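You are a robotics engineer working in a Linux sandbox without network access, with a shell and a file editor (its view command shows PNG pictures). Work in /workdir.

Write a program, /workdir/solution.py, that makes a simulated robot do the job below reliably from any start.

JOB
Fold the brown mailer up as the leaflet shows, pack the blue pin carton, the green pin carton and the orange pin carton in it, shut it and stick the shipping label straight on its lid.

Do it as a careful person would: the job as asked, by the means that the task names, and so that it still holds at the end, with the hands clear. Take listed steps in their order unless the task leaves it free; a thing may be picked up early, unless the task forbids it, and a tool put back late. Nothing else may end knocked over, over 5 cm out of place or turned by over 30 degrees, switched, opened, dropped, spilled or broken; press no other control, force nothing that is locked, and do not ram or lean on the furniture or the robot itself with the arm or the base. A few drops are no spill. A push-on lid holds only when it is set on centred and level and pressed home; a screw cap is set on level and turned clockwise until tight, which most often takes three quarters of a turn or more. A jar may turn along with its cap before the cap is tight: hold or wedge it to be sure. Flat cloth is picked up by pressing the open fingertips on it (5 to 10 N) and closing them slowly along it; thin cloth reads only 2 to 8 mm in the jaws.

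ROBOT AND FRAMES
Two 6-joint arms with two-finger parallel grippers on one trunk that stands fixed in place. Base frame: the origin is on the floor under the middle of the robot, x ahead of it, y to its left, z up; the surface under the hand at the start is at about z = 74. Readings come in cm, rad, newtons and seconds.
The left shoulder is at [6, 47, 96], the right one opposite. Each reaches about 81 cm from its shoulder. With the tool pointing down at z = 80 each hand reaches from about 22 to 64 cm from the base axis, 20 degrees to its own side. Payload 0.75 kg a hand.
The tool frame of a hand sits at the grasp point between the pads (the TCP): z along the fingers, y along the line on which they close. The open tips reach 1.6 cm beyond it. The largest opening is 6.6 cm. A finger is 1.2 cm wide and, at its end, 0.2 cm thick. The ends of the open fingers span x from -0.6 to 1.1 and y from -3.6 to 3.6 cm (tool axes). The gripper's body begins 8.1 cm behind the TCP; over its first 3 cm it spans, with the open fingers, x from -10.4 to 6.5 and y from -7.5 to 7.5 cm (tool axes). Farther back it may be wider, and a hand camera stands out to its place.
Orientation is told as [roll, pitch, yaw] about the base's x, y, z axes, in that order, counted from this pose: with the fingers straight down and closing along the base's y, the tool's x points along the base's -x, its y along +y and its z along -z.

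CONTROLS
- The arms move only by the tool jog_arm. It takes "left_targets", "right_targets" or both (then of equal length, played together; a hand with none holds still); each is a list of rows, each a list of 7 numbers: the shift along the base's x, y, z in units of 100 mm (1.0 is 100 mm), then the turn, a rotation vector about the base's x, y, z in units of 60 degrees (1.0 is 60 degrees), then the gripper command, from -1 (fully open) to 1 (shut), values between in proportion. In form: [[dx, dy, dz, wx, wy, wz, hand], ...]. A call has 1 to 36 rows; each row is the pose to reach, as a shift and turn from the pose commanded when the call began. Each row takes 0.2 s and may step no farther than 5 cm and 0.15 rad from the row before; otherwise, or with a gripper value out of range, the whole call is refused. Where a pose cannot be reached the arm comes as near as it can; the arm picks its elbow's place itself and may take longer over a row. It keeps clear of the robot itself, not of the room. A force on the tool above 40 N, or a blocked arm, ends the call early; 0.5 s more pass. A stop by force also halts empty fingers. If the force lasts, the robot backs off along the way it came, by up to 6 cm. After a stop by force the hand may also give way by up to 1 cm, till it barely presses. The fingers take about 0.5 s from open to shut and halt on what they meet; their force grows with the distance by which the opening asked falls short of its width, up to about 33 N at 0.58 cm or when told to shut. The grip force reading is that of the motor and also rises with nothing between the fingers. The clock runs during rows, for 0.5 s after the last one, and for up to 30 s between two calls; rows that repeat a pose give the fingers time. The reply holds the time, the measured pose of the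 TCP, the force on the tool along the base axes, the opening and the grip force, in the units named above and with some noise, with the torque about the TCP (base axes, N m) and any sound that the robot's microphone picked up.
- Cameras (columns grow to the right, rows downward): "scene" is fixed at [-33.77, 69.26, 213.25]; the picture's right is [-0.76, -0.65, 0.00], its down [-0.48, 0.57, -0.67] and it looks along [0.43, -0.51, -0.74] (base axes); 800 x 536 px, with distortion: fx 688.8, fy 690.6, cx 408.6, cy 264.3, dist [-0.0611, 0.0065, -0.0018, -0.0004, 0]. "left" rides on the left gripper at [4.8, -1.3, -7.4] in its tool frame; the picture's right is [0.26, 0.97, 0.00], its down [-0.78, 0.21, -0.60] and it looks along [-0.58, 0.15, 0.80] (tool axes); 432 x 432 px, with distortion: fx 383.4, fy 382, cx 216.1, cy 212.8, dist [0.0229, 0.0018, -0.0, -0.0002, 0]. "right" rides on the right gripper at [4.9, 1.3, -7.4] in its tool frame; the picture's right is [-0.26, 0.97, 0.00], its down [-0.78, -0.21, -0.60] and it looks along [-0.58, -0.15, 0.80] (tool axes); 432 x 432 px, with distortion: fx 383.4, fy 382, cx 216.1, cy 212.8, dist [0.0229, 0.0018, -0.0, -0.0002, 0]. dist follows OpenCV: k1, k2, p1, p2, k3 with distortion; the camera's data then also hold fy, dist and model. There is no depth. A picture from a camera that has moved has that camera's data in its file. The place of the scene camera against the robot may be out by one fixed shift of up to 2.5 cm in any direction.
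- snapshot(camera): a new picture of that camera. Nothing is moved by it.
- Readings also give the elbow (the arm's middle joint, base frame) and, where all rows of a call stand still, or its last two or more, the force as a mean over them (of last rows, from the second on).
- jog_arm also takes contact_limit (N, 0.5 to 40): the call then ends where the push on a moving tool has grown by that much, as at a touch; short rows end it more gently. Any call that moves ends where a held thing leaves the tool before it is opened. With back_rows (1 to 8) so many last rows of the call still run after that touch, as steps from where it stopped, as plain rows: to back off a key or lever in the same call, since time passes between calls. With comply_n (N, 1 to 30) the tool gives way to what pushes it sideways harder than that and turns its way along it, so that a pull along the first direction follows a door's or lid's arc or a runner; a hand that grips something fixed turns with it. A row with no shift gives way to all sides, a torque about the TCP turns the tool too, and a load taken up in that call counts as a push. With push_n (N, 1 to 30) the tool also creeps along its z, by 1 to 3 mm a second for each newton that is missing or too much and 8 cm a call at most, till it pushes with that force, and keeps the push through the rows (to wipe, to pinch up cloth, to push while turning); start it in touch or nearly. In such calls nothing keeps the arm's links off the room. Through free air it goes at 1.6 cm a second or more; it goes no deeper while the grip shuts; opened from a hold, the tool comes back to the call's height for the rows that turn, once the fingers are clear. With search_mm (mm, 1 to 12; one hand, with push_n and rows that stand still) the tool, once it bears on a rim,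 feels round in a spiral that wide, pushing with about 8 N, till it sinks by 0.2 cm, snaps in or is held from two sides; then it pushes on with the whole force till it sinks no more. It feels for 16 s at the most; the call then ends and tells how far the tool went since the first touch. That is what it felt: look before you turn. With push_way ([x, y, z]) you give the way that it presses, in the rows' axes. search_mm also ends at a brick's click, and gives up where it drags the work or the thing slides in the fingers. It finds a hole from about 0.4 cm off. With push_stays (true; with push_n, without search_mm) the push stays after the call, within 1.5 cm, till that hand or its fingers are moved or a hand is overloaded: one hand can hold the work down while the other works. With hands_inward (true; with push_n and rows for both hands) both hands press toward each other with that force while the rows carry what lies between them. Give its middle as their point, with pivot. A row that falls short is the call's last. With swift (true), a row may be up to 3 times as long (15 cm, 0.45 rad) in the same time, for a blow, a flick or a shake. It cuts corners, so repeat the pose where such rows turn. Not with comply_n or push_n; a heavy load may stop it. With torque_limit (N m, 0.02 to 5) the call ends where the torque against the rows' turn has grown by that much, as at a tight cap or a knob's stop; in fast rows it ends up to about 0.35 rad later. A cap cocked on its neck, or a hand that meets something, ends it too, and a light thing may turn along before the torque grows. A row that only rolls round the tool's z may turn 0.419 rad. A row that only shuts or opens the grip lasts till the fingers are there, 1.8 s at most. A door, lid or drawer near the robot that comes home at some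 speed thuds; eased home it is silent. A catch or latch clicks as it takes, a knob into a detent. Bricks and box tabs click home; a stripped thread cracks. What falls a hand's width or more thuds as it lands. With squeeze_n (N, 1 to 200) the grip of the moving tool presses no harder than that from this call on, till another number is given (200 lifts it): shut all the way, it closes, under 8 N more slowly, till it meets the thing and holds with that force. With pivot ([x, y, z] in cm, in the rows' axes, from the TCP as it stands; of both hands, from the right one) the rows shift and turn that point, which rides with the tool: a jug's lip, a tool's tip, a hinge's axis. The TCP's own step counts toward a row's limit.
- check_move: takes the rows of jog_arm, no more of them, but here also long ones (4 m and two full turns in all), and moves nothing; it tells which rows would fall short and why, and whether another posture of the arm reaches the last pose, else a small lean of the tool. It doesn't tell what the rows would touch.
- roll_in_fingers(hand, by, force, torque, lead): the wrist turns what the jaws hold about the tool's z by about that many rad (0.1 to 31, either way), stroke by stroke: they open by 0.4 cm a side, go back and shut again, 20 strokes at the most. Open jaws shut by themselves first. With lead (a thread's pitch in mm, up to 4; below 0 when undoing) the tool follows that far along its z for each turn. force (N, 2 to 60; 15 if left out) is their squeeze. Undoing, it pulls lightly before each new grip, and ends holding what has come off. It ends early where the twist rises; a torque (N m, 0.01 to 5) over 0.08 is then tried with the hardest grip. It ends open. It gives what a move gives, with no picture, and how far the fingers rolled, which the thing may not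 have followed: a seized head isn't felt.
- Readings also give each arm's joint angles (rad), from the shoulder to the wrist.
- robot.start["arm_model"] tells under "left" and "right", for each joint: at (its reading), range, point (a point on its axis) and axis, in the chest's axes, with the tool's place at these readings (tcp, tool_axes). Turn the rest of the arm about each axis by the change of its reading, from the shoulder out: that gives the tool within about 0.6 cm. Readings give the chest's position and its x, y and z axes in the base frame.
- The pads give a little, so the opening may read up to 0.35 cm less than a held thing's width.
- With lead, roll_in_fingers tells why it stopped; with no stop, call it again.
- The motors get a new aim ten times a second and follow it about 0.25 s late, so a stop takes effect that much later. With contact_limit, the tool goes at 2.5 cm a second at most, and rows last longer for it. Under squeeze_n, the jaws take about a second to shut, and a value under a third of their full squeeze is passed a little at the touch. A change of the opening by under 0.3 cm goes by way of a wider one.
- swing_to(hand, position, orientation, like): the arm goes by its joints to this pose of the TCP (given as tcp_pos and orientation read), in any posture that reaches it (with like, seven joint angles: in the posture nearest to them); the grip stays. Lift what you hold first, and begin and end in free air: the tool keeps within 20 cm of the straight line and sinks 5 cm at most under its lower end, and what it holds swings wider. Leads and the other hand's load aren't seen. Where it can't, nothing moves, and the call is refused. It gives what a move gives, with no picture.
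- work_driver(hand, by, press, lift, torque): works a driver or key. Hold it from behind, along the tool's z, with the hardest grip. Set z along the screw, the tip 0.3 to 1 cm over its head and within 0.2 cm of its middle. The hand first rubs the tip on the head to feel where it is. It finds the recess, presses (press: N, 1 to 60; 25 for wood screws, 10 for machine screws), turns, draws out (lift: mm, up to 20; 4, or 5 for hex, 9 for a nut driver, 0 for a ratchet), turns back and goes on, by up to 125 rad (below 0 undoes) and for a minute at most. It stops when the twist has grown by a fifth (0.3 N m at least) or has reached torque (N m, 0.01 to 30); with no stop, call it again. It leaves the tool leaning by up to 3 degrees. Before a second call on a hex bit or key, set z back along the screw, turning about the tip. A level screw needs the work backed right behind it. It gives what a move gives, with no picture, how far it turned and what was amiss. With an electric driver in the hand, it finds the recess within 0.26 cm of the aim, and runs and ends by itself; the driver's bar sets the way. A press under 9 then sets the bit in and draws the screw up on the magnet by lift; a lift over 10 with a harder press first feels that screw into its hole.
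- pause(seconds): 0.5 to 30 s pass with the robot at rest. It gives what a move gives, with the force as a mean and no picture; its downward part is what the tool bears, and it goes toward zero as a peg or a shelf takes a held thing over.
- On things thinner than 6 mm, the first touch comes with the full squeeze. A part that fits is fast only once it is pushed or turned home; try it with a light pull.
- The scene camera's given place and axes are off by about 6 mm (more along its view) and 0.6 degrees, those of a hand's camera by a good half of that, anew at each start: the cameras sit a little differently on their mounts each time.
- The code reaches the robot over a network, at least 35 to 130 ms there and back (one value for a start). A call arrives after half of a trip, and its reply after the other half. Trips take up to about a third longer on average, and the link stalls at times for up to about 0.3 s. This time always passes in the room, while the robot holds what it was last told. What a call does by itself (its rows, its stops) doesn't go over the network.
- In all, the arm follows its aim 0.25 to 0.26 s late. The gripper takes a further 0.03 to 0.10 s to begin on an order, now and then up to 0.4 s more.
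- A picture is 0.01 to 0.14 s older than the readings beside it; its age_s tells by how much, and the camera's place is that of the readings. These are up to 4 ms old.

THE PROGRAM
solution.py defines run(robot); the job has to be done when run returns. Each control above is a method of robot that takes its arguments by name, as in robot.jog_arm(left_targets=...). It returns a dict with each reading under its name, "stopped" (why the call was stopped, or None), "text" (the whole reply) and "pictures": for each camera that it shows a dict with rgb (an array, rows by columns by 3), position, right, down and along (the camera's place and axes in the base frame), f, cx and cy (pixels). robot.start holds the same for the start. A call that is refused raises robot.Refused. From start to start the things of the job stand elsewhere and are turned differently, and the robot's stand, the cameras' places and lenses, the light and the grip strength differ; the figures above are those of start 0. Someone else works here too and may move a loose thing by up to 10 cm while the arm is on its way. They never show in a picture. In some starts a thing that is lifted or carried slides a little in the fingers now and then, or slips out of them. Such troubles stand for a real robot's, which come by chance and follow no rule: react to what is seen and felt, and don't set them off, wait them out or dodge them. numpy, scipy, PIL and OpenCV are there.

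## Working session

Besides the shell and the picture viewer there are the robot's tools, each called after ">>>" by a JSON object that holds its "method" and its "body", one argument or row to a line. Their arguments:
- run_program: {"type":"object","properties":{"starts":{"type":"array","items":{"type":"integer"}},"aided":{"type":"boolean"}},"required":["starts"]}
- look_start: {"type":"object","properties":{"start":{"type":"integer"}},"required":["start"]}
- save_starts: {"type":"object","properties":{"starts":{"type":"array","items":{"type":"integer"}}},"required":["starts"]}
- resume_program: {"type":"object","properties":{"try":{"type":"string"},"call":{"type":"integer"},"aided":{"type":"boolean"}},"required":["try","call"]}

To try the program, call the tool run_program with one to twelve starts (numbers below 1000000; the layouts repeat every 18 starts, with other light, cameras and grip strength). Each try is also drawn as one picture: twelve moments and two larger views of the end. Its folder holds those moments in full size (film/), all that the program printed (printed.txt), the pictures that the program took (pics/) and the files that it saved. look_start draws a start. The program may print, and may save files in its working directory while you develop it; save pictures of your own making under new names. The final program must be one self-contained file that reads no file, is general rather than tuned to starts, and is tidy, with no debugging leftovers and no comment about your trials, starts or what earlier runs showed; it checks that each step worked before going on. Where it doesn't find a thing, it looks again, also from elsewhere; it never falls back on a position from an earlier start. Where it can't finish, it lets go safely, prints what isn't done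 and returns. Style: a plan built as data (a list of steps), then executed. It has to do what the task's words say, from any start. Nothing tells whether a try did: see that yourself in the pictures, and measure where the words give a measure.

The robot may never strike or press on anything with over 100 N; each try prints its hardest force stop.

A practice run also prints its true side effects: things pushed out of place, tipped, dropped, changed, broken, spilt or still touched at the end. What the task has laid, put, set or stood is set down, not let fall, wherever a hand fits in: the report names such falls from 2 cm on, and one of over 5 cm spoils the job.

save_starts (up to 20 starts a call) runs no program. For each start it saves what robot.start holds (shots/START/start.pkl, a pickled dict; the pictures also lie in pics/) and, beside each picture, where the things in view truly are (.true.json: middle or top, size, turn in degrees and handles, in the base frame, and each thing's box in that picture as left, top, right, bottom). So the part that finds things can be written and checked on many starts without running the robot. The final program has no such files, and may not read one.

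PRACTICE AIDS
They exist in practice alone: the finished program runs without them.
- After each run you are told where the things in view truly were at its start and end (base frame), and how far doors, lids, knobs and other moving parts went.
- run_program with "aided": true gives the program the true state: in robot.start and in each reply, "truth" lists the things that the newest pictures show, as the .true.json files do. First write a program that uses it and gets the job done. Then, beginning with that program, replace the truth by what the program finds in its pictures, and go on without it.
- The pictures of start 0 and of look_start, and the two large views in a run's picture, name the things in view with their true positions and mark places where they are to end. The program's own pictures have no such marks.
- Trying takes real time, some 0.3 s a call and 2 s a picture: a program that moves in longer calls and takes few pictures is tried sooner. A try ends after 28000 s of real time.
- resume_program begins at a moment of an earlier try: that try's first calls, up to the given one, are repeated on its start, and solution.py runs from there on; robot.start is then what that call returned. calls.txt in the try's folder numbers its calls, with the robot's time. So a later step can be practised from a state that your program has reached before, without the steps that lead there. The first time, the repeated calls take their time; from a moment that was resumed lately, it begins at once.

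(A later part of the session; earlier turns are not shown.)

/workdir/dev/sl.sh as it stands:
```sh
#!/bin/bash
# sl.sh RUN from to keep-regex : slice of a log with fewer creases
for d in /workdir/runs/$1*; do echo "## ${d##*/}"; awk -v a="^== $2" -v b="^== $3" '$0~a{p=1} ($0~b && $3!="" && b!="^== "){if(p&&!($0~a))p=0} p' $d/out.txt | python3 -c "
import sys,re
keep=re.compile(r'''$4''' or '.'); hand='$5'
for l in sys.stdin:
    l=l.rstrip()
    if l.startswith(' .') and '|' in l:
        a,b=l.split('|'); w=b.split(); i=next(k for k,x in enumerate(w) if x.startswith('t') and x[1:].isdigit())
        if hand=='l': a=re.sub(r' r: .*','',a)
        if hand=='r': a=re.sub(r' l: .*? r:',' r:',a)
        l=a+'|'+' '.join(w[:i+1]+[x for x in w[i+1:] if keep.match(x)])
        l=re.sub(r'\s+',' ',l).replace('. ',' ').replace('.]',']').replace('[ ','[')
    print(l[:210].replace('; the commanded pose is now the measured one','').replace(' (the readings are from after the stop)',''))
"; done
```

```bash
cd /workdir/dev; ./sl.sh 077_start7 pack_carton3 shut_lid 'front|back|lid|tuck|.w' | cut -c1-200; grep -n "def guide_wings" -A22 x7.py x8.py | head -70
```

```text
## 077_start7
== pack_carton3 call 255 t 452.7
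LOOK 22 [257] l ok=True flaw=0.000 m=84 sh=0.86 e[0.21 0.17] y0.8 front=82-1 Lbe=90-7 Rt=78-4
BLOCK 12 green (array([55.61, 44.41]), -30) ([55.2, 44.4, 74.8], -30.0, 0)
 .[260] grasp_carton:234 l: e[-0 0.3 -0.3] F[1 -0 2] w6.59 |[37.9 2.2] y0 t0 front~82 back~88
HOVER 13 green [55.61 44.41] [55.61 44.33] -30 [0.57 1.  ] ([55.2, 44.4, 74.8], -30.0)
 .[262] grasp_carton:238 l: e[-0.2 0.3 -0.1] F[0 1 2] w5.48 |[37.9 2.2] y0 t0 front~82 back~88
 .[264] grasp_carton:240 l: e[0 0.3 -0.2] F[-4 1 7] w2.96 |[37.9 2.2] y0 t0 front~82 back~88
   ! 265 ['stopped in row 8 (left hand): the held thing left the tool']
 .[266] pack_carton:618 l: e[0.1 0.1 0.3] F[-3 5 0] w0.0 |[37.9 2.2] y0 t0 front=82 back=88
pack_carton: the carton is not in the hand
 .[267] recover:804 l: e[-0.1 -0.1 -0 ] F[1 -1 1] w2.5 r: e[0 -0.1 -0 ] F[1 -0 -1] w5.52 |[37.9 2.2] y0 t0 front=82 back=88
 .[268] recover:805 l: e[-0.2 0.2 -0.5] F[-0 1 -2] w2.5 r: e[0 -0.2 -0.1] F[-0 -0 -1] w5.52 |[37.9 2.2] y0 t0 front=82 back=88
LOOK 23 [270] l ok=True flaw=0.000 m=85 sh=0.83 e[0.17 0.19] y0.6 back=88-1 front=82-0 Lbe=90-8
BLOCK 14 green (array([54.44, 43.86]), -32) ([54.1, 43.8, 74.8], -32.0, 0)
 .[273] grasp_carton:234 l: e[0 0.3 -0.2] F[1 -0 2] w6.55 |[37.9 2.2] y0 t0 front~82 back~88
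HOVER 15 green [54.44 43.86] [54.5  43.78] -32 [0.57 1.  ] ([54.1, 43.8, 74.8], -32.0)
 .[275] grasp_carton:238 l: e[-0 0.2 -0.3] F[1 -0 1] w5.5 |[37.9 2.2] y0 t0 front~82 back~88
 .[277] grasp_carton:240 l: e[0.2 0 -0.2] F[-0 1 7] w2.96 |[37.9 2.2] y0 t0 front~82 back~88
 .[278] pack_carton:618 l: e[0 0.3 0.3] F[-4 6 -3] w2.96 |[37.9 2.2] y0 t0 front=82 back=88
 .[280] pack_carton:621 l: e[-0.2 -0.1 -0.2] F[-2 2 7] w2.96 |[37.9 2.2] y0 t0 front=82 back=88
 .[281] pack_carton:622 l: e[-0.4 -0.4 -0.5] F[2 -4 -1] w3.57 |[37.9 2.2] y0 t0 front=82 back=88
== fold_tuck call 281 t 490.2
LOOK 24 [283] l ok=True flaw=0.016 m=177 sh=0.92 e[0.31 0.14] y0.2 back=88-1 front=82-0 Lbe=90-8
 .[284] fold_tuck:637 l: e[-0.3 0.2 -0.4] F[-4 1 0] w4.96 |[37.9 2.2] y0 t0 front=82 back=88
 .[285] fold_tuck:638 l: e[-0.1 0.1 -0.3] F[-3 3 0] w0.21 |[38 2.2] y0 t0 front~82 back=88
 .[286] fold_tuck:640 l: e[-0.3 0.1 -0.4] F[-1 2 9] w0.21 |[38 2.2] y0 t0 front=83 back=91 lid=41 Lw=-7
 .[287] fold_tuck:641 l: e[-0.3 0 -0.3] F[-3 2 6] w0.21 |[38 2.1] y0 t0 front~83 back=90 lid=-11
 .[288] fold_tuck:642 l: e[-0.1 0 0.3] F[-3 3 7] w0.21 |[38.1 2.1] y0 t0 front=83 back=88 tuck=117
 .[289] fold_tuck:643 l: e[0.2 0.2 -0.4] F[3 -3 -3] w4.01 |[38.1 2.1] y0 t0 front=83 back=88 tuck=59
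LOOK 25 [292] lr ok=True flaw=0.026 m=466 sh=0.90 e[0.26 0.25] y0.4 Lt=82-5 Rfe=90-10 Rt=82-10
   OVERRIDE right top
   OVERRIDE right front ear
== start_wings call 292 t 514.4
 .[293] start_wings:657 l: e[-0.7 0.4 -0.6] F[-4 2 0] w5.0 r: e[-0.4 -0 -0.2] F[-3 -3 0] w5.0 |[38.1 2.1] y0 t0 front~83 back~88 tuck~59
 .[294] start_wings:658 l: e[0.1 0.3 -0.4] F[-0 2 3] w0.21 r: e[0 -0.1 0 ] F[-1 -2 2] w0.21 |[38.1 2.1] y0 t0 front~83 back~88 tuck~59
 .[295] start_wings:660 l: e[-0.1 0.2 -0.4] F[-2 4 2] w0.21 r: e[0 -0.1 0.1] F[-3 -4 1] w0.21 |[38 2.1] y0 t0 front~83 back~88 tuck~59 Lw=59 Rw=59
 .[296] start_wings:661 l: e[-0 0.1 -0.5] F[4 -3 -0] w4.54 r: e[0 -0.1 -0 ] F[3 3 -1] w4.51 |[38 2.1] y0 t0 front~83 back~88 tuck~59 Lw=27 Rw=27
LOOK 26 [299] lr ok=True flaw=0.025 m=465 sh=0.91 e[0.3  0.23] y0.1 Lt=82-9 Rt=82-5
   OVERRIDE left top
== guide_wings call 299 t 526.0
 .[300] guide_wings:677 l: e[0.1 0.4 -0.4] F[-4 1 1] w0.42 r: e[-0.1 -0.1 -0 ] F[-4 -2 1] w0.4 |[38 2.1] y0 t0 front~83 back~88 tuck~59 Lw=27 Rw=27
 .[301] guide_wings:678 l: e[0.6 0.8 -0.3] F[-0 3 1] w3.67 r: e[0.8 -0.8 -0.1] F[2 -4 0] w3.74 |[38 2.1] y0 t0 front~83 back~88 lid=5 tuck~59 Lw=101 Rw=102
 .[302] guide_wings:679 l: e[0.6 0.5 -0.1] F[5 1 1] w3.57 r: e[0.4 -0.4 0.1] F[5 -0 -1] w3.55 |[38 2.1] y0 t0 front~83 back~88 lid~5 tuck~59 Lw=102 Rw=105
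 .[303] guide_wings:680 l: e[-0.1 0.2 -0.6] F[-1 0 -3] w2.06 r: e[-0 -0.3 -0.3] F[-1 -1 -2] w2.1 |[38 2.1] y0 t0 front~83 back~88 lid~5 tuck~59 Lw=82 Rw=81
LOOK 27 [306] lr ok=True flaw=0.056 m=532 sh=0.90 e[0.22 0.14] y0.0 Lfe=90-6 Li=97+6 Rfe=90-11 Rt=82-6
   OVERRIDE right front ear
x7.py:88:def guide_wings(job):
x7.py-89-    arms = job.arms
x7.py-90-    job.moving = ['lid']
x7.py-91-    now = job.folds.get('lid', 0)
x7.py-92-    arms.go(free=True, **{h: wing_vee(job, h, -15, now, 3, 0.5, 9) for h in HANDS})
x7.py-93-    arms.go(step=1.5, **{h: [wing_vee(job, h, -5, now, 3, 0.8, 4)] + [wing_vee(job, h, a, now, c) for a, c in ((30, 2), (65, 1.5), (90, 1), (110, 0.3))] for h in HANDS})
x7.py-94-    job.folds.update({h + ' wing': 105 for h in HANDS})
x7.py-95-    S(job, 'in', *HANDS)
x7.py-96-    for stage in ((12, 25), (38, 52)):
x7.py-97-        arms.go(step=1.2, **{h: [wing_vee(job, h, 110, b) for b in stage] for h in HANDS})
x7.py-98-        job.folds['lid'] = stage[-1]
x7.py-99-        S(job, f'lid {stage[-1]}', *HANDS)
x7.py-100-    arms.go(step=1.5, **{h: [wing_vee(job, h, 95, 42, 1.0), wing_vee(job, h, 80, 36, 2.5, 3), wing_vee(job, h, 60, 32, 2.5, 7)] for h in HANDS})
x7.py-101-    job.folds['lid'] = 30
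x7.py-102-    job.folds.update({h + ' wing': 88 for h in HANDS})
x7.py-103-    job.look()
x7.py-104-
x7.py-105-
x7.py-106-def shut_lid(job, hand):
x7.py-107-    arms = job.arms
x7.py-108-
x7.py-109-    def on_lid(lid, off=0.0, force=0.0):
x7.py-110-        R = ry(-np.radians(12)) @ rz(np.pi / 2) @ DOWN
```

```bash
cd /workdir/dev; for s in 0 7 2; do ./sl.sh 077_start$s squeeze_flaps start_back '[LR][oit][=~]' | grep -vE "squeeze_flaps:32[0-1]|recover" | cut -c1-175; done; ./sl.sh 077_start0 place_blank squeeze 'x' | cut -c1-170; grep -n "def squeeze_flaps" job.py
```

```text
## 077_start0
== squeeze_flaps call 86 t 95.9
 .[90] squeeze_flaps:323 l: e[-0 0 0.2] F[-9 10 30] w6.57 r: e[-0 -0.2 0 ] F[-1 -3 5] w6.59 |[31.9 0.9] y0 t0
   ! 91 ['stopped in row 5 (left hand): the force on the tool passed its limit at 40 N']
 .[91] squeeze_flaps:325 l: e[0 0 0] F[-0 -3 1] w6.55 r: e[0 0 0] F[2 2 -0] w6.57 |[32 -0.1] y1 t0
squeeze_flaps: the arms were stopped: stopped in row 5 (left hand): the force on the tool passed its limit at 40 N
 .[97] squeeze_flaps:323 l: e[-0.2 0.1 0.1] F[-6 5 14] w6.59 r: e[0.2 0 0.3] F[-4 -4 17] w6.55 |[32.1 0 ] y1 t0
 .[98] squeeze_flaps:325 l: e[-0.7 -1.7 0.4] F[-2 2 1] w6.61 r: e[-0.6 1.8 0.4] F[-2 -2 2] w6.57 |[32.1 0 ] y1 t0
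 .[99] squeeze_flaps:326 l: e[-1.1 -2.3 0.4] F[-0 0 -3] w6.61 r: e[-1 2.4 0.5] F[-0 -0 -3] w6.57 |[32.1 0 ] y1 t0
 .[100] squeeze_flaps:329 l: e[-0.3 -0.3 -0.1] F[-0 1 -2] w6.61 r: e[-0.2 0.3 -0.1] F[-0 -0 -2] w6.57 |[32.1 0 ] y1 t0
 .[101] squeeze_flaps:329 l: e[-0.2 0.1 -0.3] F[-3 3 1] w6.61 r: e[-0.2 -0 -0.1] F[-2 -2 1] w6.57 |[32.1 0 ] y1 t0
 .[102] squeeze_flaps:330 l: e[-0 0 0] F[-1 1 -1] w6.61 r: e[0.3 -0.1 0.1] F[0 -0 -2] w6.57 |[32.1 0 ] y1 t0
LOOK 4 [105] lr ok=True flaw=0.017 m=369 sh=0.91 e[ 0.49 -0.13] y-0.7
squeeze_flaps: the left flap has not come up
 .[111] squeeze_flaps:323 l: e[-0 -0 0.1] F[-3 0 10] w6.55 r: e[0.1 -0.1 0 ] F[-2 -5 11] w6.59 |[32.1 0 ] y1 t0
 .[112] squeeze_flaps:325 l: e[-0.3 -0 0.1] F[-3 15 2] w6.61 r: e[-0.1 0.2 0 ] F[-2 -14 4] w6.61 |[32.1 0.2] y1 t0
 .[113] squeeze_flaps:326 l: e[-0.2 -0 -0 ] F[-1 17 -1] w6.61 r: e[-0.1 0.1 -0.1] F[0 -17 0] w6.61 |[32.1 0.1] y1 t0 Lt=5 Li=7 Rt=5 Ri=7
 .[114] squeeze_flaps:329 l: e[-1.6 -1.3 -0.6] F[-1 0 -2] w6.61 r: e[-1.4 1.3 -0.6] F[0 -0 -2] w6.57 |[32.2 -0.5] y1 t0
 .[115] squeeze_flaps:329 l: e[-0.3 0.2 -0.2] F[-3 2 0] w6.61 r: e[-0.1 -0.2 -0.4] F[-2 -3 1] w6.57 |[32.2 -0.5] y1 t0
 .[116] squeeze_flaps:330 l: e[0 -0 -0.1] F[-2 0 -2] w6.61 r: e[0.2 -0.2 -0 ] F[-0 -1 -2] w6.57 |[32.2 -0.5] y1 t0
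LOOK 5 [119] lr ok=True flaw=0.017 m=373 sh=0.92 e[ 0.47 -0.11] y-0.6 Li=-0+5
squeeze_flaps: the left flap has not come up
GAVE UP
## 077_start7
== squeeze_flaps call 56 t 63.9
 .[60] squeeze_flaps:323 l: e[0 -0 0.2] F[-6 6 19] w6.57 r: e[0 -0 0.1] F[-2 -4 13] w6.57 |[32.3 1 ] y1 t0
 .[61] squeeze_flaps:325 l: e[-0.9 -1.6 0.3] F[-3 2 2] w6.59 r: e[-0.8 1.8 0.4] F[-2 -3 1] w6.59 |[32.3 -0.6] y2 t0
 .[62] squeeze_flaps:326 l: e[-1.2 -2.4 0.2] F[-0 1 -3] w6.59 r: e[-1.2 2.5 0.2] F[-1 0 -3] w6.59 |[32.3 -0.6] y2 t0
 .[63] squeeze_flaps:329 l: e[-0.4 -0.2 -0.4] F[0 1 -2] w6.59 r: e[-0.2 0.3 -0.4] F[-0 -0 -2] w6.59 |[32.3 -0.6] y2 t0
 .[64] squeeze_flaps:329 l: e[-0.3 0.1 -0.4] F[-3 3 2] w6.59 r: e[-0.3 0 -0.5] F[-2 -3 0] w6.59 |[32.3 -0.6] y2 t0
 .[65] squeeze_flaps:330 l: e[-0.2 0 -0.1] F[0 -0 -2] w6.59 r: e[0.1 0.3 -0.2] F[-0 -0 -3] w6.59 |[32.3 -0.6] y2 t0
LOOK 2 [68] lr ok=True flaw=0.017 m=370 sh=0.93 e[0.44 0.07] y0.5
squeeze_flaps: the left flap has not come up
 .[74] squeeze_flaps:323 l: e[-0.2 0.1 0.2] F[-8 7 23] w6.57 r: e[-0 -0.1 0.1] F[-3 -6 17] w6.59 |[32.3 -0.6] y2 t0
 .[75] squeeze_flaps:325 l: e[-0.4 -0.5 0 ] F[-4 14 6] w6.59 r: e[-0.1 -0.2 -0 ] F[-5 -18 10] w6.59 |[32.4 -1 ] y3 t0
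 .[76] squeeze_flaps:326 l: e[-0.5 -0.1 -0.4] F[-1 17 -1] w6.61 r: e[-0.3 0 -0.3] F[-0 -18 -0] w6.61 |[32.2 -0.7] y3 t0 Lt=5 Li=6 Rt=5 Ri=7
 .[77] squeeze_flaps:329 l: e[-0.4 0.4 -0.6] F[0 14 6] w6.59 r: e[-0.3 -0.3 -0.5] F[0 -15 9] w6.59 |[32.2 -0.7] y3 t0 Lt=11 Li=30 Rt=8 Ri=35
 .[78] squeeze_flaps:329 l: e[-0.3 0.6 -0.4] F[-5 10 15] w6.59 r: e[-0.2 -0.8 -0.5] F[-6 -11 18] w6.59 |[32.2 -0.7] y3 t0 Li=71 Ri=70
 .[79] squeeze_flaps:330 l: e[0 0.2 -0.1] F[-1 1 -2] w6.59 r: e[0.2 -0.1 -0.2] F[-0 0 -2] w6.59 |[32.3 -0.8] y3 t0 Li=33 Ri=32
LOOK 3 [82] lr ok=True flaw=0.018 m=364 sh=0.91 e[0.36 0.1 ] y-0.1
## 077_start2
== squeeze_flaps call 55 t 62.4
 .[58] squeeze_flaps:323 l: e[-0.1 0.1 0.1] F[-2 1 15] w6.51 r: e[-0.2 -0.2 0 ] F[-6 -10 17] w6.6 |[32.6 12.2] y-3 t0
 .[59] squeeze_flaps:325 l: e[-0.5 -1.7 0.2] F[-3 1 1] w6.6 r: e[-1.1 1.9 0.7] F[-2 -4 2] w6.6 |[32.7 10.4] y-2 t0
 .[60] squeeze_flaps:326 l: e[-1 -2.3 -0.1] F[2 1 -2] w6.6 r: e[-1.6 2.5 0.5] F[0 -0 -3] w6.6 |[32.7 10.3] y-2 t0
 .[61] squeeze_flaps:329 l: e[-0.3 -0.3 -0.2] F[0 0 -3] w6.6 r: e[-0.3 0.2 -0.2] F[-2 -3 0] w6.6 |[32.7 10.3] y-2 t0
 .[62] squeeze_flaps:329 l: e[-0.3 -0.1 -0.4] F[-3 1 0] w6.6 r: e[-0.3 -0.1 -0.5] F[-2 -3 1] w6.6 |[32.7 10.3] y-2 t0
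 .[63] squeeze_flaps:330 l: e[-0.1 0.1 -0.2] F[-0 -1 -2] w6.6 r: e[0.1 -0.2 -0.4] F[0 1 -1] w6.6 |[32.7 10.3] y-2 t0
LOOK 2 [66] lr ok=True flaw=0.005 m=370 sh=0.95 e[-0.31  0.14] y0.8 Li=-0+4
squeeze_flaps: the left flap has not come up
 .[71] squeeze_flaps:323 l: e[-0 0.1 0.1] F[-4 6 19] w6.6 r: e[-0.2 -0.2 0 ] F[-6 -10 16] w6.6 |[32.7 10.3] y-2 t0
 .[72] squeeze_flaps:325 l: e[0 0.3 0 ] F[-5 18 9] w6.6 r: e[-0.6 0.5 0.1] F[-5 -16 6] w6.6 |[32.8 10.7] y-2 t0
 .[73] squeeze_flaps:326 l: e[-0 -0 -0.2] F[0 18 -0] w6.6 r: e[-0.6 0 -0.7] F[0 -17 -1] w6.6 |[32.8 10.3] y-2 t0 Lt=5 Li=6 Rt=4 Ri=4
 .[74] squeeze_flaps:329 l: e[-0.1 0.2 -0.2] F[1 14 10] w6.6 r: e[-0.5 -0.9 -1.2] F[-3 -18 9] w6.6 |[32.7 10.3] y-2 t0 Lt=8 Li=38 Rt=12 Ri=22
 .[75] squeeze_flaps:329 l: e[-0.1 0.6 -0.3] F[-3 8 14] w6.6 r: e[-0.4 -0.3 -0.2] F[-5 -8 15] w6.6 |[32.8 10.3] y-2 t0 Li=72 Ri=74
 .[76] squeeze_flaps:330 l: e[-0 0.1 -0.2] F[0 -0 -3] w6.6 r: e[0.1 -0.1 -0.3] F[-0 1 -2] w6.6 |[32.8 10.4] y-2 t0 Li=34 Ri=35
LOOK 3 [79] lr ok=True flaw=0.006 m=373 sh=0.94 e[-0.3   0.12] y0.3
## 077_start0
== place_blank call 53 t 59.3
LOOK 0 [56] lr ok=True flaw=0.001 m=315 sh=0.92 e[ 0.31 -0.15] y-0.8
 .[57] press:104 l: e[0 0.1 0.3] F[1 -1 0] w3.94 r: e[-0 -0.1 -0.2] F[1 0 0] w4.01 |[32.5 -18.5] y-10 t0
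 .[58] press:105 l: e[-0.1 0.2 0.1] F[-1 1 2] w3.94 r: e[-0.1 -0.1 -0.1] F[1 1 1] w4.01 |[32.5 -18.5] y-10 t0
 .[59] press:107 l: e[-0.1 0.2 -0.1] F[-3 8 9] w3.92 r: e[-0.1 -0.1 -0.1] F[-3 -6 16] w4.0 |[32.5 -18.5] y-10 t0
 .[60] press:108 l: e[0 0 0] F[1 -0 14] w3.94 r: e[0 -0 -0] F[-1 -1 15] w4.0 |[32.5 -18.5] y-10 t0
   ! 61 ['stopped in row 3 (right hand): the force on the tool passed its limit at 40 N']
 .[61] place_blank:296 l: e[0 0 0] F[-4 5 2] w3.94 r: e[0 0 0] F[1 2 3] w4.01 |[32.5 -18 ] y-9 t0
place_blank: the arms were stopped: stopped in row 3 (right hand): the force on the tool passed its limit at 40 N
 .[62] recover:804 l: e[-0.1 -0 -0.1] F[0 -0 1] w6.44 r: e[-0 -0.1 0 ] F[0 0 -2] w6.52 |[32.8 -18.1] y-9 t0
 .[63] recover:805 l: e[-0.8 0.1 -1.1] F[1 -2 -3] w6.44 r: e[0.2 -0 0.2] F[-0 -0 -2] w6.52 |[32.8 -18.1] y-9 t0
LOOK 1 [66] lr ok=True flaw=0.001 m=332 sh=0.92 e[ 0.33 -0.12] y-0.1
 .[67] press:104 l: e[-0.6 0.1 -0.6] F[0 -1 2] w3.94 r: e[0.2 -0.1 0.3] F[1 -0 1] w4.05 |[32.8 -18.1] y-9 t0
 .[68] press:105 l: e[-0.4 0.1 -0.4] F[1 -2 2] w3.94 r: e[0.1 -0.1 0.1] F[1 1 1] w4.05 |[32.8 -18.1] y-9 t0
 .[70] press:107 l: e[-0.2 0 -0.1] F[-1 5 13] w3.92 r: e[-0 -0.1 -0 ] F[0 -2 5] w4.05 |[32.9 -18.1] y-9 t0
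 .[71] press:108 l: e[0 0 -0] F[-3 4 18] w3.92 r: e[-0 0 -0] F[1 2 6] w4.05 |[32.9 -18.1] y-9 t0
 .[72] place_blank:296 l: e[0.1 -0.9 0.1] F[1 -3 8] w3.94 r: e[0.2 -0.6 -0.1] F[-2 -3 13] w4.05 |[32.3 -1.6] y-1 t0
 .[73] lift_off:112 l: e[-0.2 -0.1 -0.8] F[-0 0 -3] w3.94 r: e[0.1 -0.1 0 ] F[0 -0 -2] w4.05 |[32.3 -1.4] y-1 t0
LOOK 2 [76] lr ok=True flaw=0.001 m=280 sh=0.95 e[ 0.39 -0.11] y-0.7
 .[77] press:104 l: e[-0.8 -0 -0.5] F[1 0 1] w4.01 r: e[0.2 -0.1 0.1] F[1 1 2] w4.01 |[32.3 -1.4] y-1 t0
 .[78] press:105 l: e[-0.7 -0 -0.6] F[-2 1 5] w4.0 r: e[0.2 -0 0.1] F[0 1 2] w4.01 |[32.3 -1.4] y-1 t0
 .[80] press:107 l: e[-0.1 0.1 -0 ] F[-6 8 16] w4.01 r: e[-0 -0.1 -0.1] F[0 -0 4] w4.01 |[32.4 -1.5] y-1 t0
 .[81] press:108 l: e[0 0 0] F[-1 3 22] w4.01 r: e[-0 -0 -0] F[2 2 6] w4.01 |[32.4 -1.5] y-1 t0
 .[82] place_blank:296 l: e[0.1 -0.3 0 ] F[3 -3 6] w4.0 r: e[0.2 -0.6 -0 ] F[-2 -1 12] w4.01 |[31.9 0.7] y0 t0
 .[83] lift_off:112 l: e[-0.2 0.1 -0.4] F[-0 0 -2] w4.01 r: e[0.1 -0 0 ] F[-0 -0 -2] w4.01 |[31.9 0.9] y0 t0
LOOK 3 [86] lr ok=True flaw=0.001 m=294 sh=0.94 e[ 0.42 -0.16] y-0.1
308:def squeeze_flaps(job):
```

```bash
cd /workdir/dev; ls; wc -l kin.py arms.py model.py see.py job.py e1.py dev2.py mk2.py
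```

```text
a.txt
arms.py
arms_old.py
b.txt
c1.py
cam0.py
chk.py
core0.py
core1.py
core2.py
dev2.py
devrun.py
dry.py
dry2.py
dz.py
e1.py
e2.py
e3.py
e4.py
e5.py
e6.py
e7.py
e8.py
fold1.py
fold2.py
grid.py
job.py
job_v1.py
kin.py
kp.py
lay.py
lay2.py
lg.py
mk.py
mk2.py
model.py
model_old.py
o1.py
o2.py
o3.py
o4.py
o5.py
o6.py
o7.py
o8.py
opt.py
outline.py
p1.py
s1.py
s2.out
s2.py
sag.py
see.py
see_old.py
sl.sh
srch.py
t1.py
t2.py
tab.py
v1.py
v2.py
v3.py
v4.py
v5.py
vb.py
vlib.py
x1.py
x2.py
x3.py
x4.py
x4_cf.py
x4_old.py
x5.py
x6.py
x7.py
x8.py
x9.py
y1.py
  113 kin.py
  197 arms.py
   37 model.py
  339 see.py
  816 job.py
   32 e1.py
   86 dev2.py
   18 mk2.py
 1638 total
```

```bash
cd /workdir/dev; sed -n 1,420p job.py
```

```text
CARTON, LABEL, FEEDER_TOP = (15.6, 3.0, 1.6), (11.4, 7.6, 0.0), 81.5
COLOURS = ('blue', 'green', 'orange')
FLAP = 64

# Camera places, laid out for the left hand: eye, point looked at, and the azimuth of the picture's downward direction.
SURVEY = (((25, 56, 112), (36, 53, 74), 0), ((27, 44, 114), (41, 42, 74), 10), ((26, 26, 114), (42, 27, 74), 10), ((18, 15, 99), (42, 6, 74), -13),
          ((32, 15, 101), (42, 6, 74), -150), ((48, 14, 106), (33, 5, 74), -152), ((38, 20, 99), (33, 1, 74), -25),
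          ((38, 35, 103), (37, 2, 74), 132), ((49, 9, 98), (32, 4, 74), 114))
SIGHTS = {'blank': (((-4, 19, 30), (7, 8, 0), -35), ((-7, 24, 26), (5, 4, 0), -55)),
          'flaps': (((-9, 29, 26), (4, 10, 0), -55), ((-7, 24, 26), (5, 4, 0), -55)),
          'tray': (((-9, 24, 24), (0, 6, 4), -65), ((-14, 18, 27), (0, 6, 4), -40)),
          'walls': (((0, 26, 26), (-3, 6, 4), -85), ((-9, 24, 24), (0, 6, 4), -65)),
          'lid': (((-13, 26, 24), (3, 4, 8), -55), ((-6, 30, 26), (2, 4, 8), -75)),
          'box': (((-5, 17, 28), (0, 1, 6), -70), ((-10, 14, 28), (0, 1, 6), -50))}


class Job:
    """The robot and what is known of the things: the mailer's pose and creases, the cartons' poses and the label's."""

    def __init__(self, robot):
        self.robot, self.arms = robot, Arms(robot)
        self.cameras = {h: Camera(h, robot.start) for h in HANDS}
        self.tray, self.folds, self.lane, self.holder = None, {}, 0.0, None
        self.cartons, self.packed, self.label, self.table = {}, [], None, None

    def aimed(self, point, R, spot=TIP):
        return self.tray @ tip(point, R, spot)

    def toward(self, vector):
        return self.tray[:3, :3] @ vector

    def on_panel(self, name, folds):
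        return self.tray @ panel_frames({**self.folds, **folds})[name]

    def view(self, hand, eye, target, down):
        z = unit(np.subtract(target, eye))
        x = unit(np.cross([cos(down), sin(down), 0], z))
        return mirror(hand, pose(eye, np.c_[x, np.cross(z, x), z]) @ inv(self.cameras['left'].mount))

    def snapshot(self, hand):
        return Picture(self.cameras[hand], self.robot.snapshot(camera=hand)['pictures'][hand])

    def photograph(self, **views):
        self.arms.go(free=True, hold=1, **{h: way(T, ZERO, 6.6) for h, T in views.items()})
        return [self.snapshot(h) for h in views]

    def sight(self, hand, eye, target, down):
        """A view of the mailer, moved toward the hand's shoulder as far as the arm needs it."""
        for back in range(0, 21, 4):
            T = self.tray @ self.view(hand, np.add(eye, back * rz(-np.radians(SIDE[hand] * heading(self.tray))) @ [-0.6, 0.8, 0]), target, down)
            if roomy(hand, T):
                break
        return T

    def look(self, hands, sight='tray', expected=None):
        """Finds the mailer anew with these hands' cameras; expected gives the creases that have just been worked."""
        expected, pictures = expected or {}, []
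        for view in SIGHTS[sight]:
            pictures += self.photograph(**{h: self.sight(h, *view) for h in hands})
            if self.locate(pictures, expected):
                return
        self.tray = search_mailer(pictures, {**self.folds, **expected}, self.tray[:3, 3], 13, heading(self.tray) + np.arange(-36, 37, 4))
        if not self.locate(pictures, expected):
            raise Trouble('the mailer does not look as it should')

    def locate(self, pictures, expected):
        hoped = {**self.folds, **expected}
        loose = {name: 10 if name in expected else 5 if abs(hoped.get(name, 0)) > 5 else 1.5 for name in NAMES}
        fits = [fit_mailer(pictures, self.tray, hoped, loose)]
        if fits[0].flaw > 0.02:
            fits += [fit_mailer(pictures, self.tray, hoped, {name: 2 * doubt for name, doubt in loose.items()}, (56, 44, 32, 24, 16, 10, 6, 4, 3))]
            fits += [fit_mailer(pictures, self.tray, {**hoped, name: self.folds.get(name, 0)}, loose) for name in expected]
        fit = min(fits, key=lambda f: f.flaw)
        if fit.flaw > 0.06 or fit.matched < 30:
            return False
        self.tray, self.folds = level(*fit.tray[:2, 3], TABLE, heading(fit.tray)), fit.folds
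        return True

    def require(self, crease, low, high=180):
        if not low <= self.folds[crease] <= high:
            raise Trouble(f'the {crease} crease stands at {self.folds[crease]:.0f} degrees')

    def has_card(self, hand):
        return 0.1 < self.arms.opening(hand) < 0.7

    def require_card(self, *hands):
        for hand in hands:
            if not self.has_card(hand):
                raise Trouble(f'the {hand} hand has missed the card')


def blend(x, table):
    return [np.interp(x, list(table), column) for column in zip(*table.values())]


def aside(hand):
    return pose([30, SIDE[hand] * 25, 95], slant(110, 10, 0, SIDE[hand]))


def press(job, force, width, rise=5.0, **poses):
    arms = job.arms
    arms.go(free=True, **{h: way(shifted(T, rise * UP), ZERO, width) for h, T in poses.items()})
    arms.go(step=2, **{h: shifted(T, 0.6 * UP) for h, T in poses.items()})
    arms.settle(*poses)
    arms.go(step=0.4, **{h: way(T, -6 * UP) for h, T in poses.items()})
    arms.go(**{h: way(arms.at(h), -force * UP) for h in poses})


def lift_off(job, *hands, rise=8.0):
    job.arms.go(**{h: [way(None, ZERO), shifted(job.arms.aim[h], rise * UP)] for h in hands})


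def bear_down(job, hand, force):
    arms = job.arms
    arms.go(step=0.4, **{hand: way(shifted(arms.aim[hand], -0.5 * UP), -8 * UP)})
    arms.go(**{hand: way(arms.at(hand), -force * UP)})
    if abs(force - arms.force(hand)[2]) > 4:
        arms.go(**{hand: way(None, -np.clip(2 * force - arms.force(hand)[2], 5, 33) * UP)})


# ---- Finding things and making room ----

def survey(job):
    """Looks the table over from many postures: finds the things, and the errors of the arms and cameras with them."""
    pictures = [p for view in SURVEY for p in job.photograph(**{h: job.view(h, *view) for h in HANDS})]
    own = {h: [p for p in pictures if p.camera.hand == h] for h in HANDS}
    for hand, camera in job.cameras.items():
        camera.balance(own[hand])
    guess = search_mailer(pictures, {}, (31, -2), 24, range(-46, 47, 4))
    fit = fit_mailer(pictures, guess, {}, dict.fromkeys(NAMES, 0.1), (48, 40, 32, 24, 16, 10, 6, 4, 3, 3), leeway=4, calibrate=True)
    if fit.share < 0.6 or fit.matched < 400:
        raise Trouble('the flat mailer was not found')
    job.tray, job.folds = level(*fit.tray[:2, 3], TABLE, heading(fit.tray)), fit.folds
    job.arms.offset = {h: camera.error[:6] for h, camera in job.cameras.items()}
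    job.arms.aim = {h: job.arms.at(h) for h in HANDS}
    job.table = np.max(mosaic(own['left'], (0, 0), (75, 80), 1.0, TABLE, lambda p: p.kinds['table']), 0) > 0.5
    job.cartons = {c: find_block(own['left'][:3], c, CARTON, (42, 35, TABLE + 0.8), 32) for c in COLOURS}
    job.label = find_block(own['right'][:3], 'label', LABEL, (44, -44, FEEDER_TOP), 24)
    for colour in COLOURS:
        if job.cartons[colour] is None:
            find_carton(job, colour)
    if job.label is None:
        find_label(job)
    feeder = apply(job.label, [[u, v, 0] for u in (-3.4, 8.6) for v in (-5.9, 5.9)])
    job.lane = float(np.clip(feeder[:, 1].max() + 36.3, 1.5, 12))


def seek(job, hand, name, size, known, height):
    """Looks for a carton or the label where it was, and then all over the hand's side of the table."""
    s = SIDE[hand]
    spots = [] if known is None else [(known[0, 3], s * known[1, 3])] * 2
    for i, (x, y) in enumerate(spots + [(x, y) for y in (48, 32, 16, 0) for x in (30, 48)]):
        views = [job.view(hand, (x - back * cos(down), y - back * sin(down), height + 29), (x, y, height), down)
                 for back in (9, 15, 3, 21) for down in np.array([0, -30, 30, -60, -90]) - 45 * (i == 1)]
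        picture = job.photograph(**{hand: next((T for T in views if roomy(hand, T)), aside(hand))})
        T = find_block(picture, name, size, (x, s * y, height), 16)
        if T is not None:
            return T
    raise Trouble(f'the {name}{" carton" * (name != "label")} was not found')


def find_carton(job, colour):
    job.cartons[colour] = seek(job, 'left', colour, CARTON, job.cartons[colour], TABLE + 0.8)


def find_label(job):
    job.label = seek(job, 'right', 'label', LABEL, job.label, FEEDER_TOP)


def carton_holds(leans):
    """The ways to hold a carton by its middle, as tool poses in its own frame, the most upright first."""
    return [level(0, 0, 0, flip) @ tip([0, 0, -0.3], slant(180, lean, 0), np.array([0.3, 0, 1.6])) for lean in leans for flip in (0, 180)]


def handy(T):
    return roomy('left', T) and reachable('left', shifted(T, 9.5 * UP)) and abs(inverse('left', T)[5]) < 2.3


def carton_carry(now, spot):
    """A hold by which the hand can move a carton to the spot, and the tool's pose there."""
    for hold in carton_holds((0, 14, -10, 25, -25, 35, -35)):
        goal = min((spot @ level(0, 0, 0.1, flip) @ hold for flip in (0, 180)), key=lambda T: gap(T, now @ hold)[1])
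        if handy(now @ hold) and handy(goal):
            return hold, goal
    return None


def carton_line(T):
    return apply(T, np.linspace(-6.5, 6.5, 8)[:, None] * U)[:, :2]


def plan_parking(job):
    """Places for the cartons on bare table, clear of each other and of the room that the folding takes."""
    swept = np.zeros(job.table.shape, np.uint8)
    blank = np.array([[u, v, 0] for u, v in ((-13, 16), (-6, 28), (6, 28), (21, 17), (31, 9), (0, 0))])
    for t in np.linspace(0, 1, 5):
        cv2.fillConvexPoly(swept, np.round(apply(between(job.tray, level(32, job.lane, TABLE), t), blank)[:, 1::-1]).astype(np.int32), 1)
    cv2.fillConvexPoly(swept, np.array([[0, 18], [job.lane + 29, 18], [job.lane + 29, 57], [job.lane + 23, 66], [0, 66]], np.int32), 1)
    room, edge = (cv2.distanceTransform(m.astype(np.uint8), cv2.DIST_L2, 5) for m in (1 - swept, job.table))

    def margin(distances, T):
        return distances[tuple(np.clip(np.round(carton_line(T)).astype(int), 0, np.subtract(room.shape, 1)).T)].min()

    def good(T):
        return margin(room, T) > 2.5 and any(handy(T @ hold) for hold in carton_holds((0, 14, -10)))

    def apart(A, B):
        return np.linalg.norm(carton_line(A)[:, None] - carton_line(B), axis=2).min() > 6.3
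    spots = [level(x, y, TABLE + 0.8, yaw) for x in range(24, 58, 2) for y in range(30, 68, 2) for yaw in (0, 30, -30, 90)]
    spots = [T for T in spots if margin(edge, T) > 3 and good(T)]

    def place(colours, taken):
        if not colours:
            return []
        now = job.cartons[colours[0]]
        nearest = sorted(spots, key=lambda T: gap(T, now)[0] + 5 * abs(sin(heading(T) - heading(now))))
        free = [T for T in nearest if all(apart(T, other) for other in taken + [job.cartons[c] for c in colours[1:]])]
        for T in ([now] if good(now) else []) + free[:6] + free[6::12]:
            rest = place(colours[1:], taken + [T]) if T is now or carton_carry(now, T) else None
            if rest is not None:
                return [(colours[0], T)] * (T is not now) + rest
        return None
    moves = place(sorted(COLOURS, key=lambda c: -job.cartons[c][1, 3]), [])
    if moves is None:
        raise Trouble('there is no room for the cartons')
    return moves


def grasp_carton(job, colour, hold):
    """Makes sure from close above that the carton still lies where it was seen, and grips it."""
    arms, seen = job.arms, job.cartons[colour]
    arms.go(free=True, hold=1, left=way(shifted(seen @ hold, 7 * UP), ZERO, 6.6))
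    now, found, share = fit_block([job.snapshot('left')], colour, CARTON, seen, (20, 14, 10, 6, 4))
    if found < 0.12 or share < 0.55 or gap(now, seen)[0] > 1.5:
        raise Trouble(f'the {colour} carton has moved')
    arms.go(left=way(shifted(now @ hold, 3 * UP), None, 5.5))
    arms.settle('left')
    arms.go(step=1.5, hold=3, left=[now @ hold, way(None, None, 0.0)])
    require_carton(job)
    return arms.aim['left']


def require_carton(job):
    if not 1.3 < job.arms.opening('left') < 3.4:
        raise Trouble('the carton is not in the hand')


def make_room(job):
    """Moves the cartons that lie where the mailer is to be folded."""
    arms = job.arms
    for _ in range(7):
        moves = plan_parking(job)
        if not moves:
            return
        colour, spot = moves[0]
        was = job.cartons[colour]
        find_carton(job, colour)
        now = job.cartons[colour]
        if gap(was, now)[0] > 2:
            continue
        carry = carton_carry(now, spot)
        if carry is None:
            continue
        grip, goal = grasp_carton(job, colour, carry[0]), carry[1]
        arms.go(hold=1, left=[way(shifted(grip, 2.6 * UP), 3 * UP), shifted(goal, 2.6 * UP), shifted(goal, UP), way(goal, -2 * UP)])
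        require_carton(job)
        job.cartons[colour] = spot
        arms.go(left=[way(None, ZERO, 5.0), way(), shifted(goal, 6 * UP)])
    raise Trouble('the cartons are still in the way')


# ---- Folding the tray ----

def blank_hold(job, hand, goal):
    """A place to press on the flat blank, in its frame, that the hand can follow to the goal."""
    s = SIDE[hand]
    for lean, (u, v), azimuth in itertools.product((20, 32, 42), ((0, 13.5), (9, 13), (-3, 16), (3, 22)), (90, 115, 65, 140)):
        hold = tip([u, s * v, CARD], slant(azimuth, lean, azimuth - 180, s), np.array([1.0, 0, 1.6]))
        if all(roomy(hand, shifted(T @ hold, rise * UP)) for T in (job.tray, goal) for rise in (0, 8)):
            return hold
    raise Trouble('the mailer is out of reach')


def place_blank(job):
    """Slides the flat blank to where both hands can work on it."""
    goal = level(32, job.lane, TABLE)
    job.look(HANDS, 'blank')
    for _ in range(3):
        if gap(job.tray, goal)[0] < 1.3 and abs(heading(job.tray)) < 4:
            return
        holds = {h: blank_hold(job, h, goal) for h in HANDS}
        press(job, 10, 4.0, **{h: job.tray @ hold for h, hold in holds.items()})
        paths = {h: [between(job.tray, goal, t) @ inv(job.tray) @ job.arms.aim[h] for t in np.linspace(0, 1, 5)] for h in HANDS}
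        job.arms.go(step=1.5, angle=0.06, **{h: [way(B, 4 * unit(B[:3, 3] - A[:3, 3]) - 10 * UP) for A, B in zip(p, p[1:])] + [way(None, -10 * UP)]
                                             for h, p in paths.items()})
        job.tray = goal
        lift_off(job, *HANDS)
        job.look(HANDS, 'blank')
    raise Trouble('the mailer has not slid into place')


def flap_angle(job, hand):
    return job.folds[hand + ' top'] + job.folds[hand + ' inner']


def squeeze_flaps(job):
    """Presses on the edges of both side flaps at once, so that they buckle up at their inner creases."""
    arms, floor = job.arms, dict.fromkeys(HANDS, 0.0)
    flat = [h for h in HANDS if flap_angle(job, h) < 7]

    def finger(hand, a, out=0.0, up=0.0, thrust=0.0, down=0.0):
        s, outer, lean = SIDE[hand], 0, np.interp(a, (40, 75), (20, 8))
        if hand not in flat:
            a, outer, lean, down = max(a, flap_angle(job, hand)), job.folds[hand + ' outer'], 3, 0
            up -= min(1.2, 7.27 * sin(a) - 0.3)
        point = [0.5, s * (10.82 + 7.9 * cos(outer) + 7.27 * cos(a + outer) + out), 7.9 * sin(outer) + 7.27 * sin(a + outer) + up + floor[hand]]
        return way(job.aimed(point, slant(90, lean, 0, s), TIP + [0, s * 3.3, 0]), job.toward([0, -s * thrust * cos(a), -thrust * sin(a) - down]), 6.6)
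    arms.go(free=True, **{h: finger(h, 0, 0.8, 6) for h in HANDS})
    arms.go(step=2, **{h: finger(h, 0, 0.8, 0.6) for h in HANDS})
    arms.settle(*HANDS, within=0.2)
    arms.go(step=0.4, **{h: finger(h, 0, 0.8, down=4) for h in HANDS})
    floor.update({h: (arms.at(h) - arms.aim[h])[2, 3] for h in flat})
    arms.go(step=0.3, hold=1, **{h: [finger(h, 0, 0.8, down=0.5), finger(h, 0, thrust=13, down=0.5)] for h in HANDS})
    arms.go(step=0.4, **{h: [finger(h, 0, thrust=14, down=-1), finger(h, 14, thrust=19, down=-1)] for h in HANDS})
    for stage in (((25, 22), (36, 22), (47, 21)), ((57, 18), (67, 15), (77, 12))):
        firm = (arms.force('left') - arms.force('right')) @ job.toward(V) > 14
        arms.go(step=0.9, **{h: [finger(h, a, thrust=force if firm else 4) for a, force in stage] for h in HANDS})
    arms.go(step=2, **{h: [finger(h, 72, 0.5, 0.3), finger(h, 72, 7.5, 0.5), finger(h, 72, 7.5, 4)] for h in HANDS})
    job.look(HANDS, 'flaps', {h + ' inner': 32 for h in HANDS})
    for hand in HANDS:
        if flap_angle(job, hand) < 17:
            raise Trouble(f'the {hand} flap has not come up')


def pinch_flaps(job, hands, u, lean):
    """Scoops each raised side flap up with the outer finger and pinches it."""
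    def path(hand):
        s = SIDE[hand]
        along, normal = -np.array([0, s * cos(FLAP), sin(FLAP)]), np.array([0, sin(FLAP), -s * cos(FLAP)])
        R = turn(normal * np.radians(lean)) @ tool(along, normal)
        outside = [job.aimed([u, s * v, z], R, TIP + [0, s * 3.3, 0]) for v, z in ((27.2, 6), (27.0, 1.2))]
        near, grip = (job.tray @ pose([u, s * 18.7, 0.15] - r * along + s * out * normal, R) for r, out in ((5.1, 1.0), (4.8, 0)))
        return [way(outside[0], ZERO, 6.6), outside[1], near, way(grip, None, 2.0), way(None, None, 0.0)]
    job.arms.go(free=True, **{h: path(h)[0] for h in hands})
    job.arms.go(step=2, angle=0.14, hold=2, **{h: path(h)[1:] for h in hands})
    job.require_card(*hands)
    job.folds.update({h + ' inner': FLAP for h in hands})


def drop_flap(job, hand):
    job.arms.go(**{hand: [way(None, ZERO, 3.0), way(None, None, 6.0), job.arms.aim[hand] @ pose([0, 0, -7])]})
    job.folds[hand + ' inner'] = 32


def tilted(tray, angle):
    """The mailer tipped up about the crease of its back wall."""
    R = ry(np.radians(angle))
    return tray @ pose(5.65 * U - R @ (5.65 * U), R)


def start_back(job, angle=55):
    """Rocks the blank over the back wall's crease, so that the table bends it; the right hand keeps hold."""
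    arms = job.arms
    pinch_flaps(job, HANDS, 3.7, -3)
    grips = {h: inv(job.tray) @ arms.aim[h] for h in HANDS}

    def at(hand, a):
        return way(tilted(job.tray, a) @ grips[hand], job.toward([2, 0, -7] if a > 0 else [0, 0, -2]))
    arms.go(step=2, angle=0.1, hold=6, **{h: [at(h, a) for a in np.linspace(0, angle, 6)] for h in HANDS})
    arms.go(step=2, angle=0.13, **{h: [at(h, a) for a in np.linspace(angle, 0, 5)[1:]] for h in HANDS})
    drop_flap(job, 'left')
    job.holder = 'right'
    bear_down(job, 'right', 12)
    job.look(['left'], 'flaps', {'back': 21, 'left inner': 32})
    job.require('back', 12)


def behind_back(job, hand, a, r=20.0, v=7.0, off=0.7):
    """The shut fingertips behind the back wall or the lid, r from the wall's crease, when that is bent so far."""
    s = SIDE[hand]
    high = blend(a, {30: (95, 63, -90), 60: (100, 75, -90), 90: (88, 73, -90), 120: (70, 68, -80)})
    R = slant(*blend(r, {5.8: (60, 30, -30), 13: (52, 42, -45), 20: high}), s)
    return job.aimed([5.65 + r * cos(a) + off * sin(a), s * v, 0.15 + r * sin(a) - off * cos(a)], R)


def crease_back(job):
    """Lifts the back wall by the lid and presses it far over, so that it springs back to upright."""
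    arms, start = job.arms, min(job.folds['back'] - 2, 70)
    arms.go(free=True, left=way(shifted(behind_back(job, 'left', start, 22.6, 15.5, 5.5), 6 * UP), ZERO, 0.0))
    arms.go(left=[behind_back(job, 'left', start, 22.6, v, 5.5) for v in (12, 7.3)])
    arms.go(step=3, left=[behind_back(job, 'left', a, 22.6, 7.3) for a in np.linspace(start, 118, 9)])
    arms.go(step=2.5, left=[behind_back(job, 'left', 120, 13, 5), behind_back(job, 'left', 125, 5.8, 2, 0.5)])
    arms.go(step=1, hold=1, left=[way(behind_back(job, 'left', a, 5.8, 2, 0.4), job.toward([-force * sin(a), 0, force * cos(a)]))
                                  for a, force in ((140, 9.5), (155, 14), (161, 14))])
    arms.pause(3.5)
    arms.go(step=2.5, left=[way(behind_back(job, 'left', 125, 5.8, 2), ZERO), behind_back(job, 'left', 112, 13, 5), behind_back(job, 'left', 100),
                            behind_back(job, 'left', 75), behind_back(job, 'left', 75, v=22)])
    job.look(['left'], 'tray', {'back': 83, **{h + ' back ear': -9 for h in HANDS}})
    job.require('back', 72)


def wall_grip(tray, hand, a, r=5.0, lean=10.0, v=8.0):
    """The jaws round the front wall, which is bent up so far."""
    s = SIDE[hand]
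    normal = np.array([sin(a), 0, cos(a)])
    R = turn(normal * np.radians(-s * lean)) @ tool([cos(a), 0, -sin(a)], s * normal)
    return tray @ pose([-5.65 - r * cos(a), s * v, 0.15 + r * sin(a)], R)


def take_front(job, tilt=47):
    """The right hand tips the mailer up, the left one takes the front wall and bends it up against the table."""
    arms = job.arms
    if job.holder is None:
        job.look(HANDS)
        pinch_flaps(job, ['right'], 3.7, -3)
    flat, goal = job.tray, level(43.5, job.lane, TABLE)
    grip, raised = inv(flat) @ arms.aim['right'], tilted(flat, tilt)
    rocking = [shifted(tilted(flat, a) @ grip, 0.4 * UP) for a in np.linspace(0, tilt, 5)]
```

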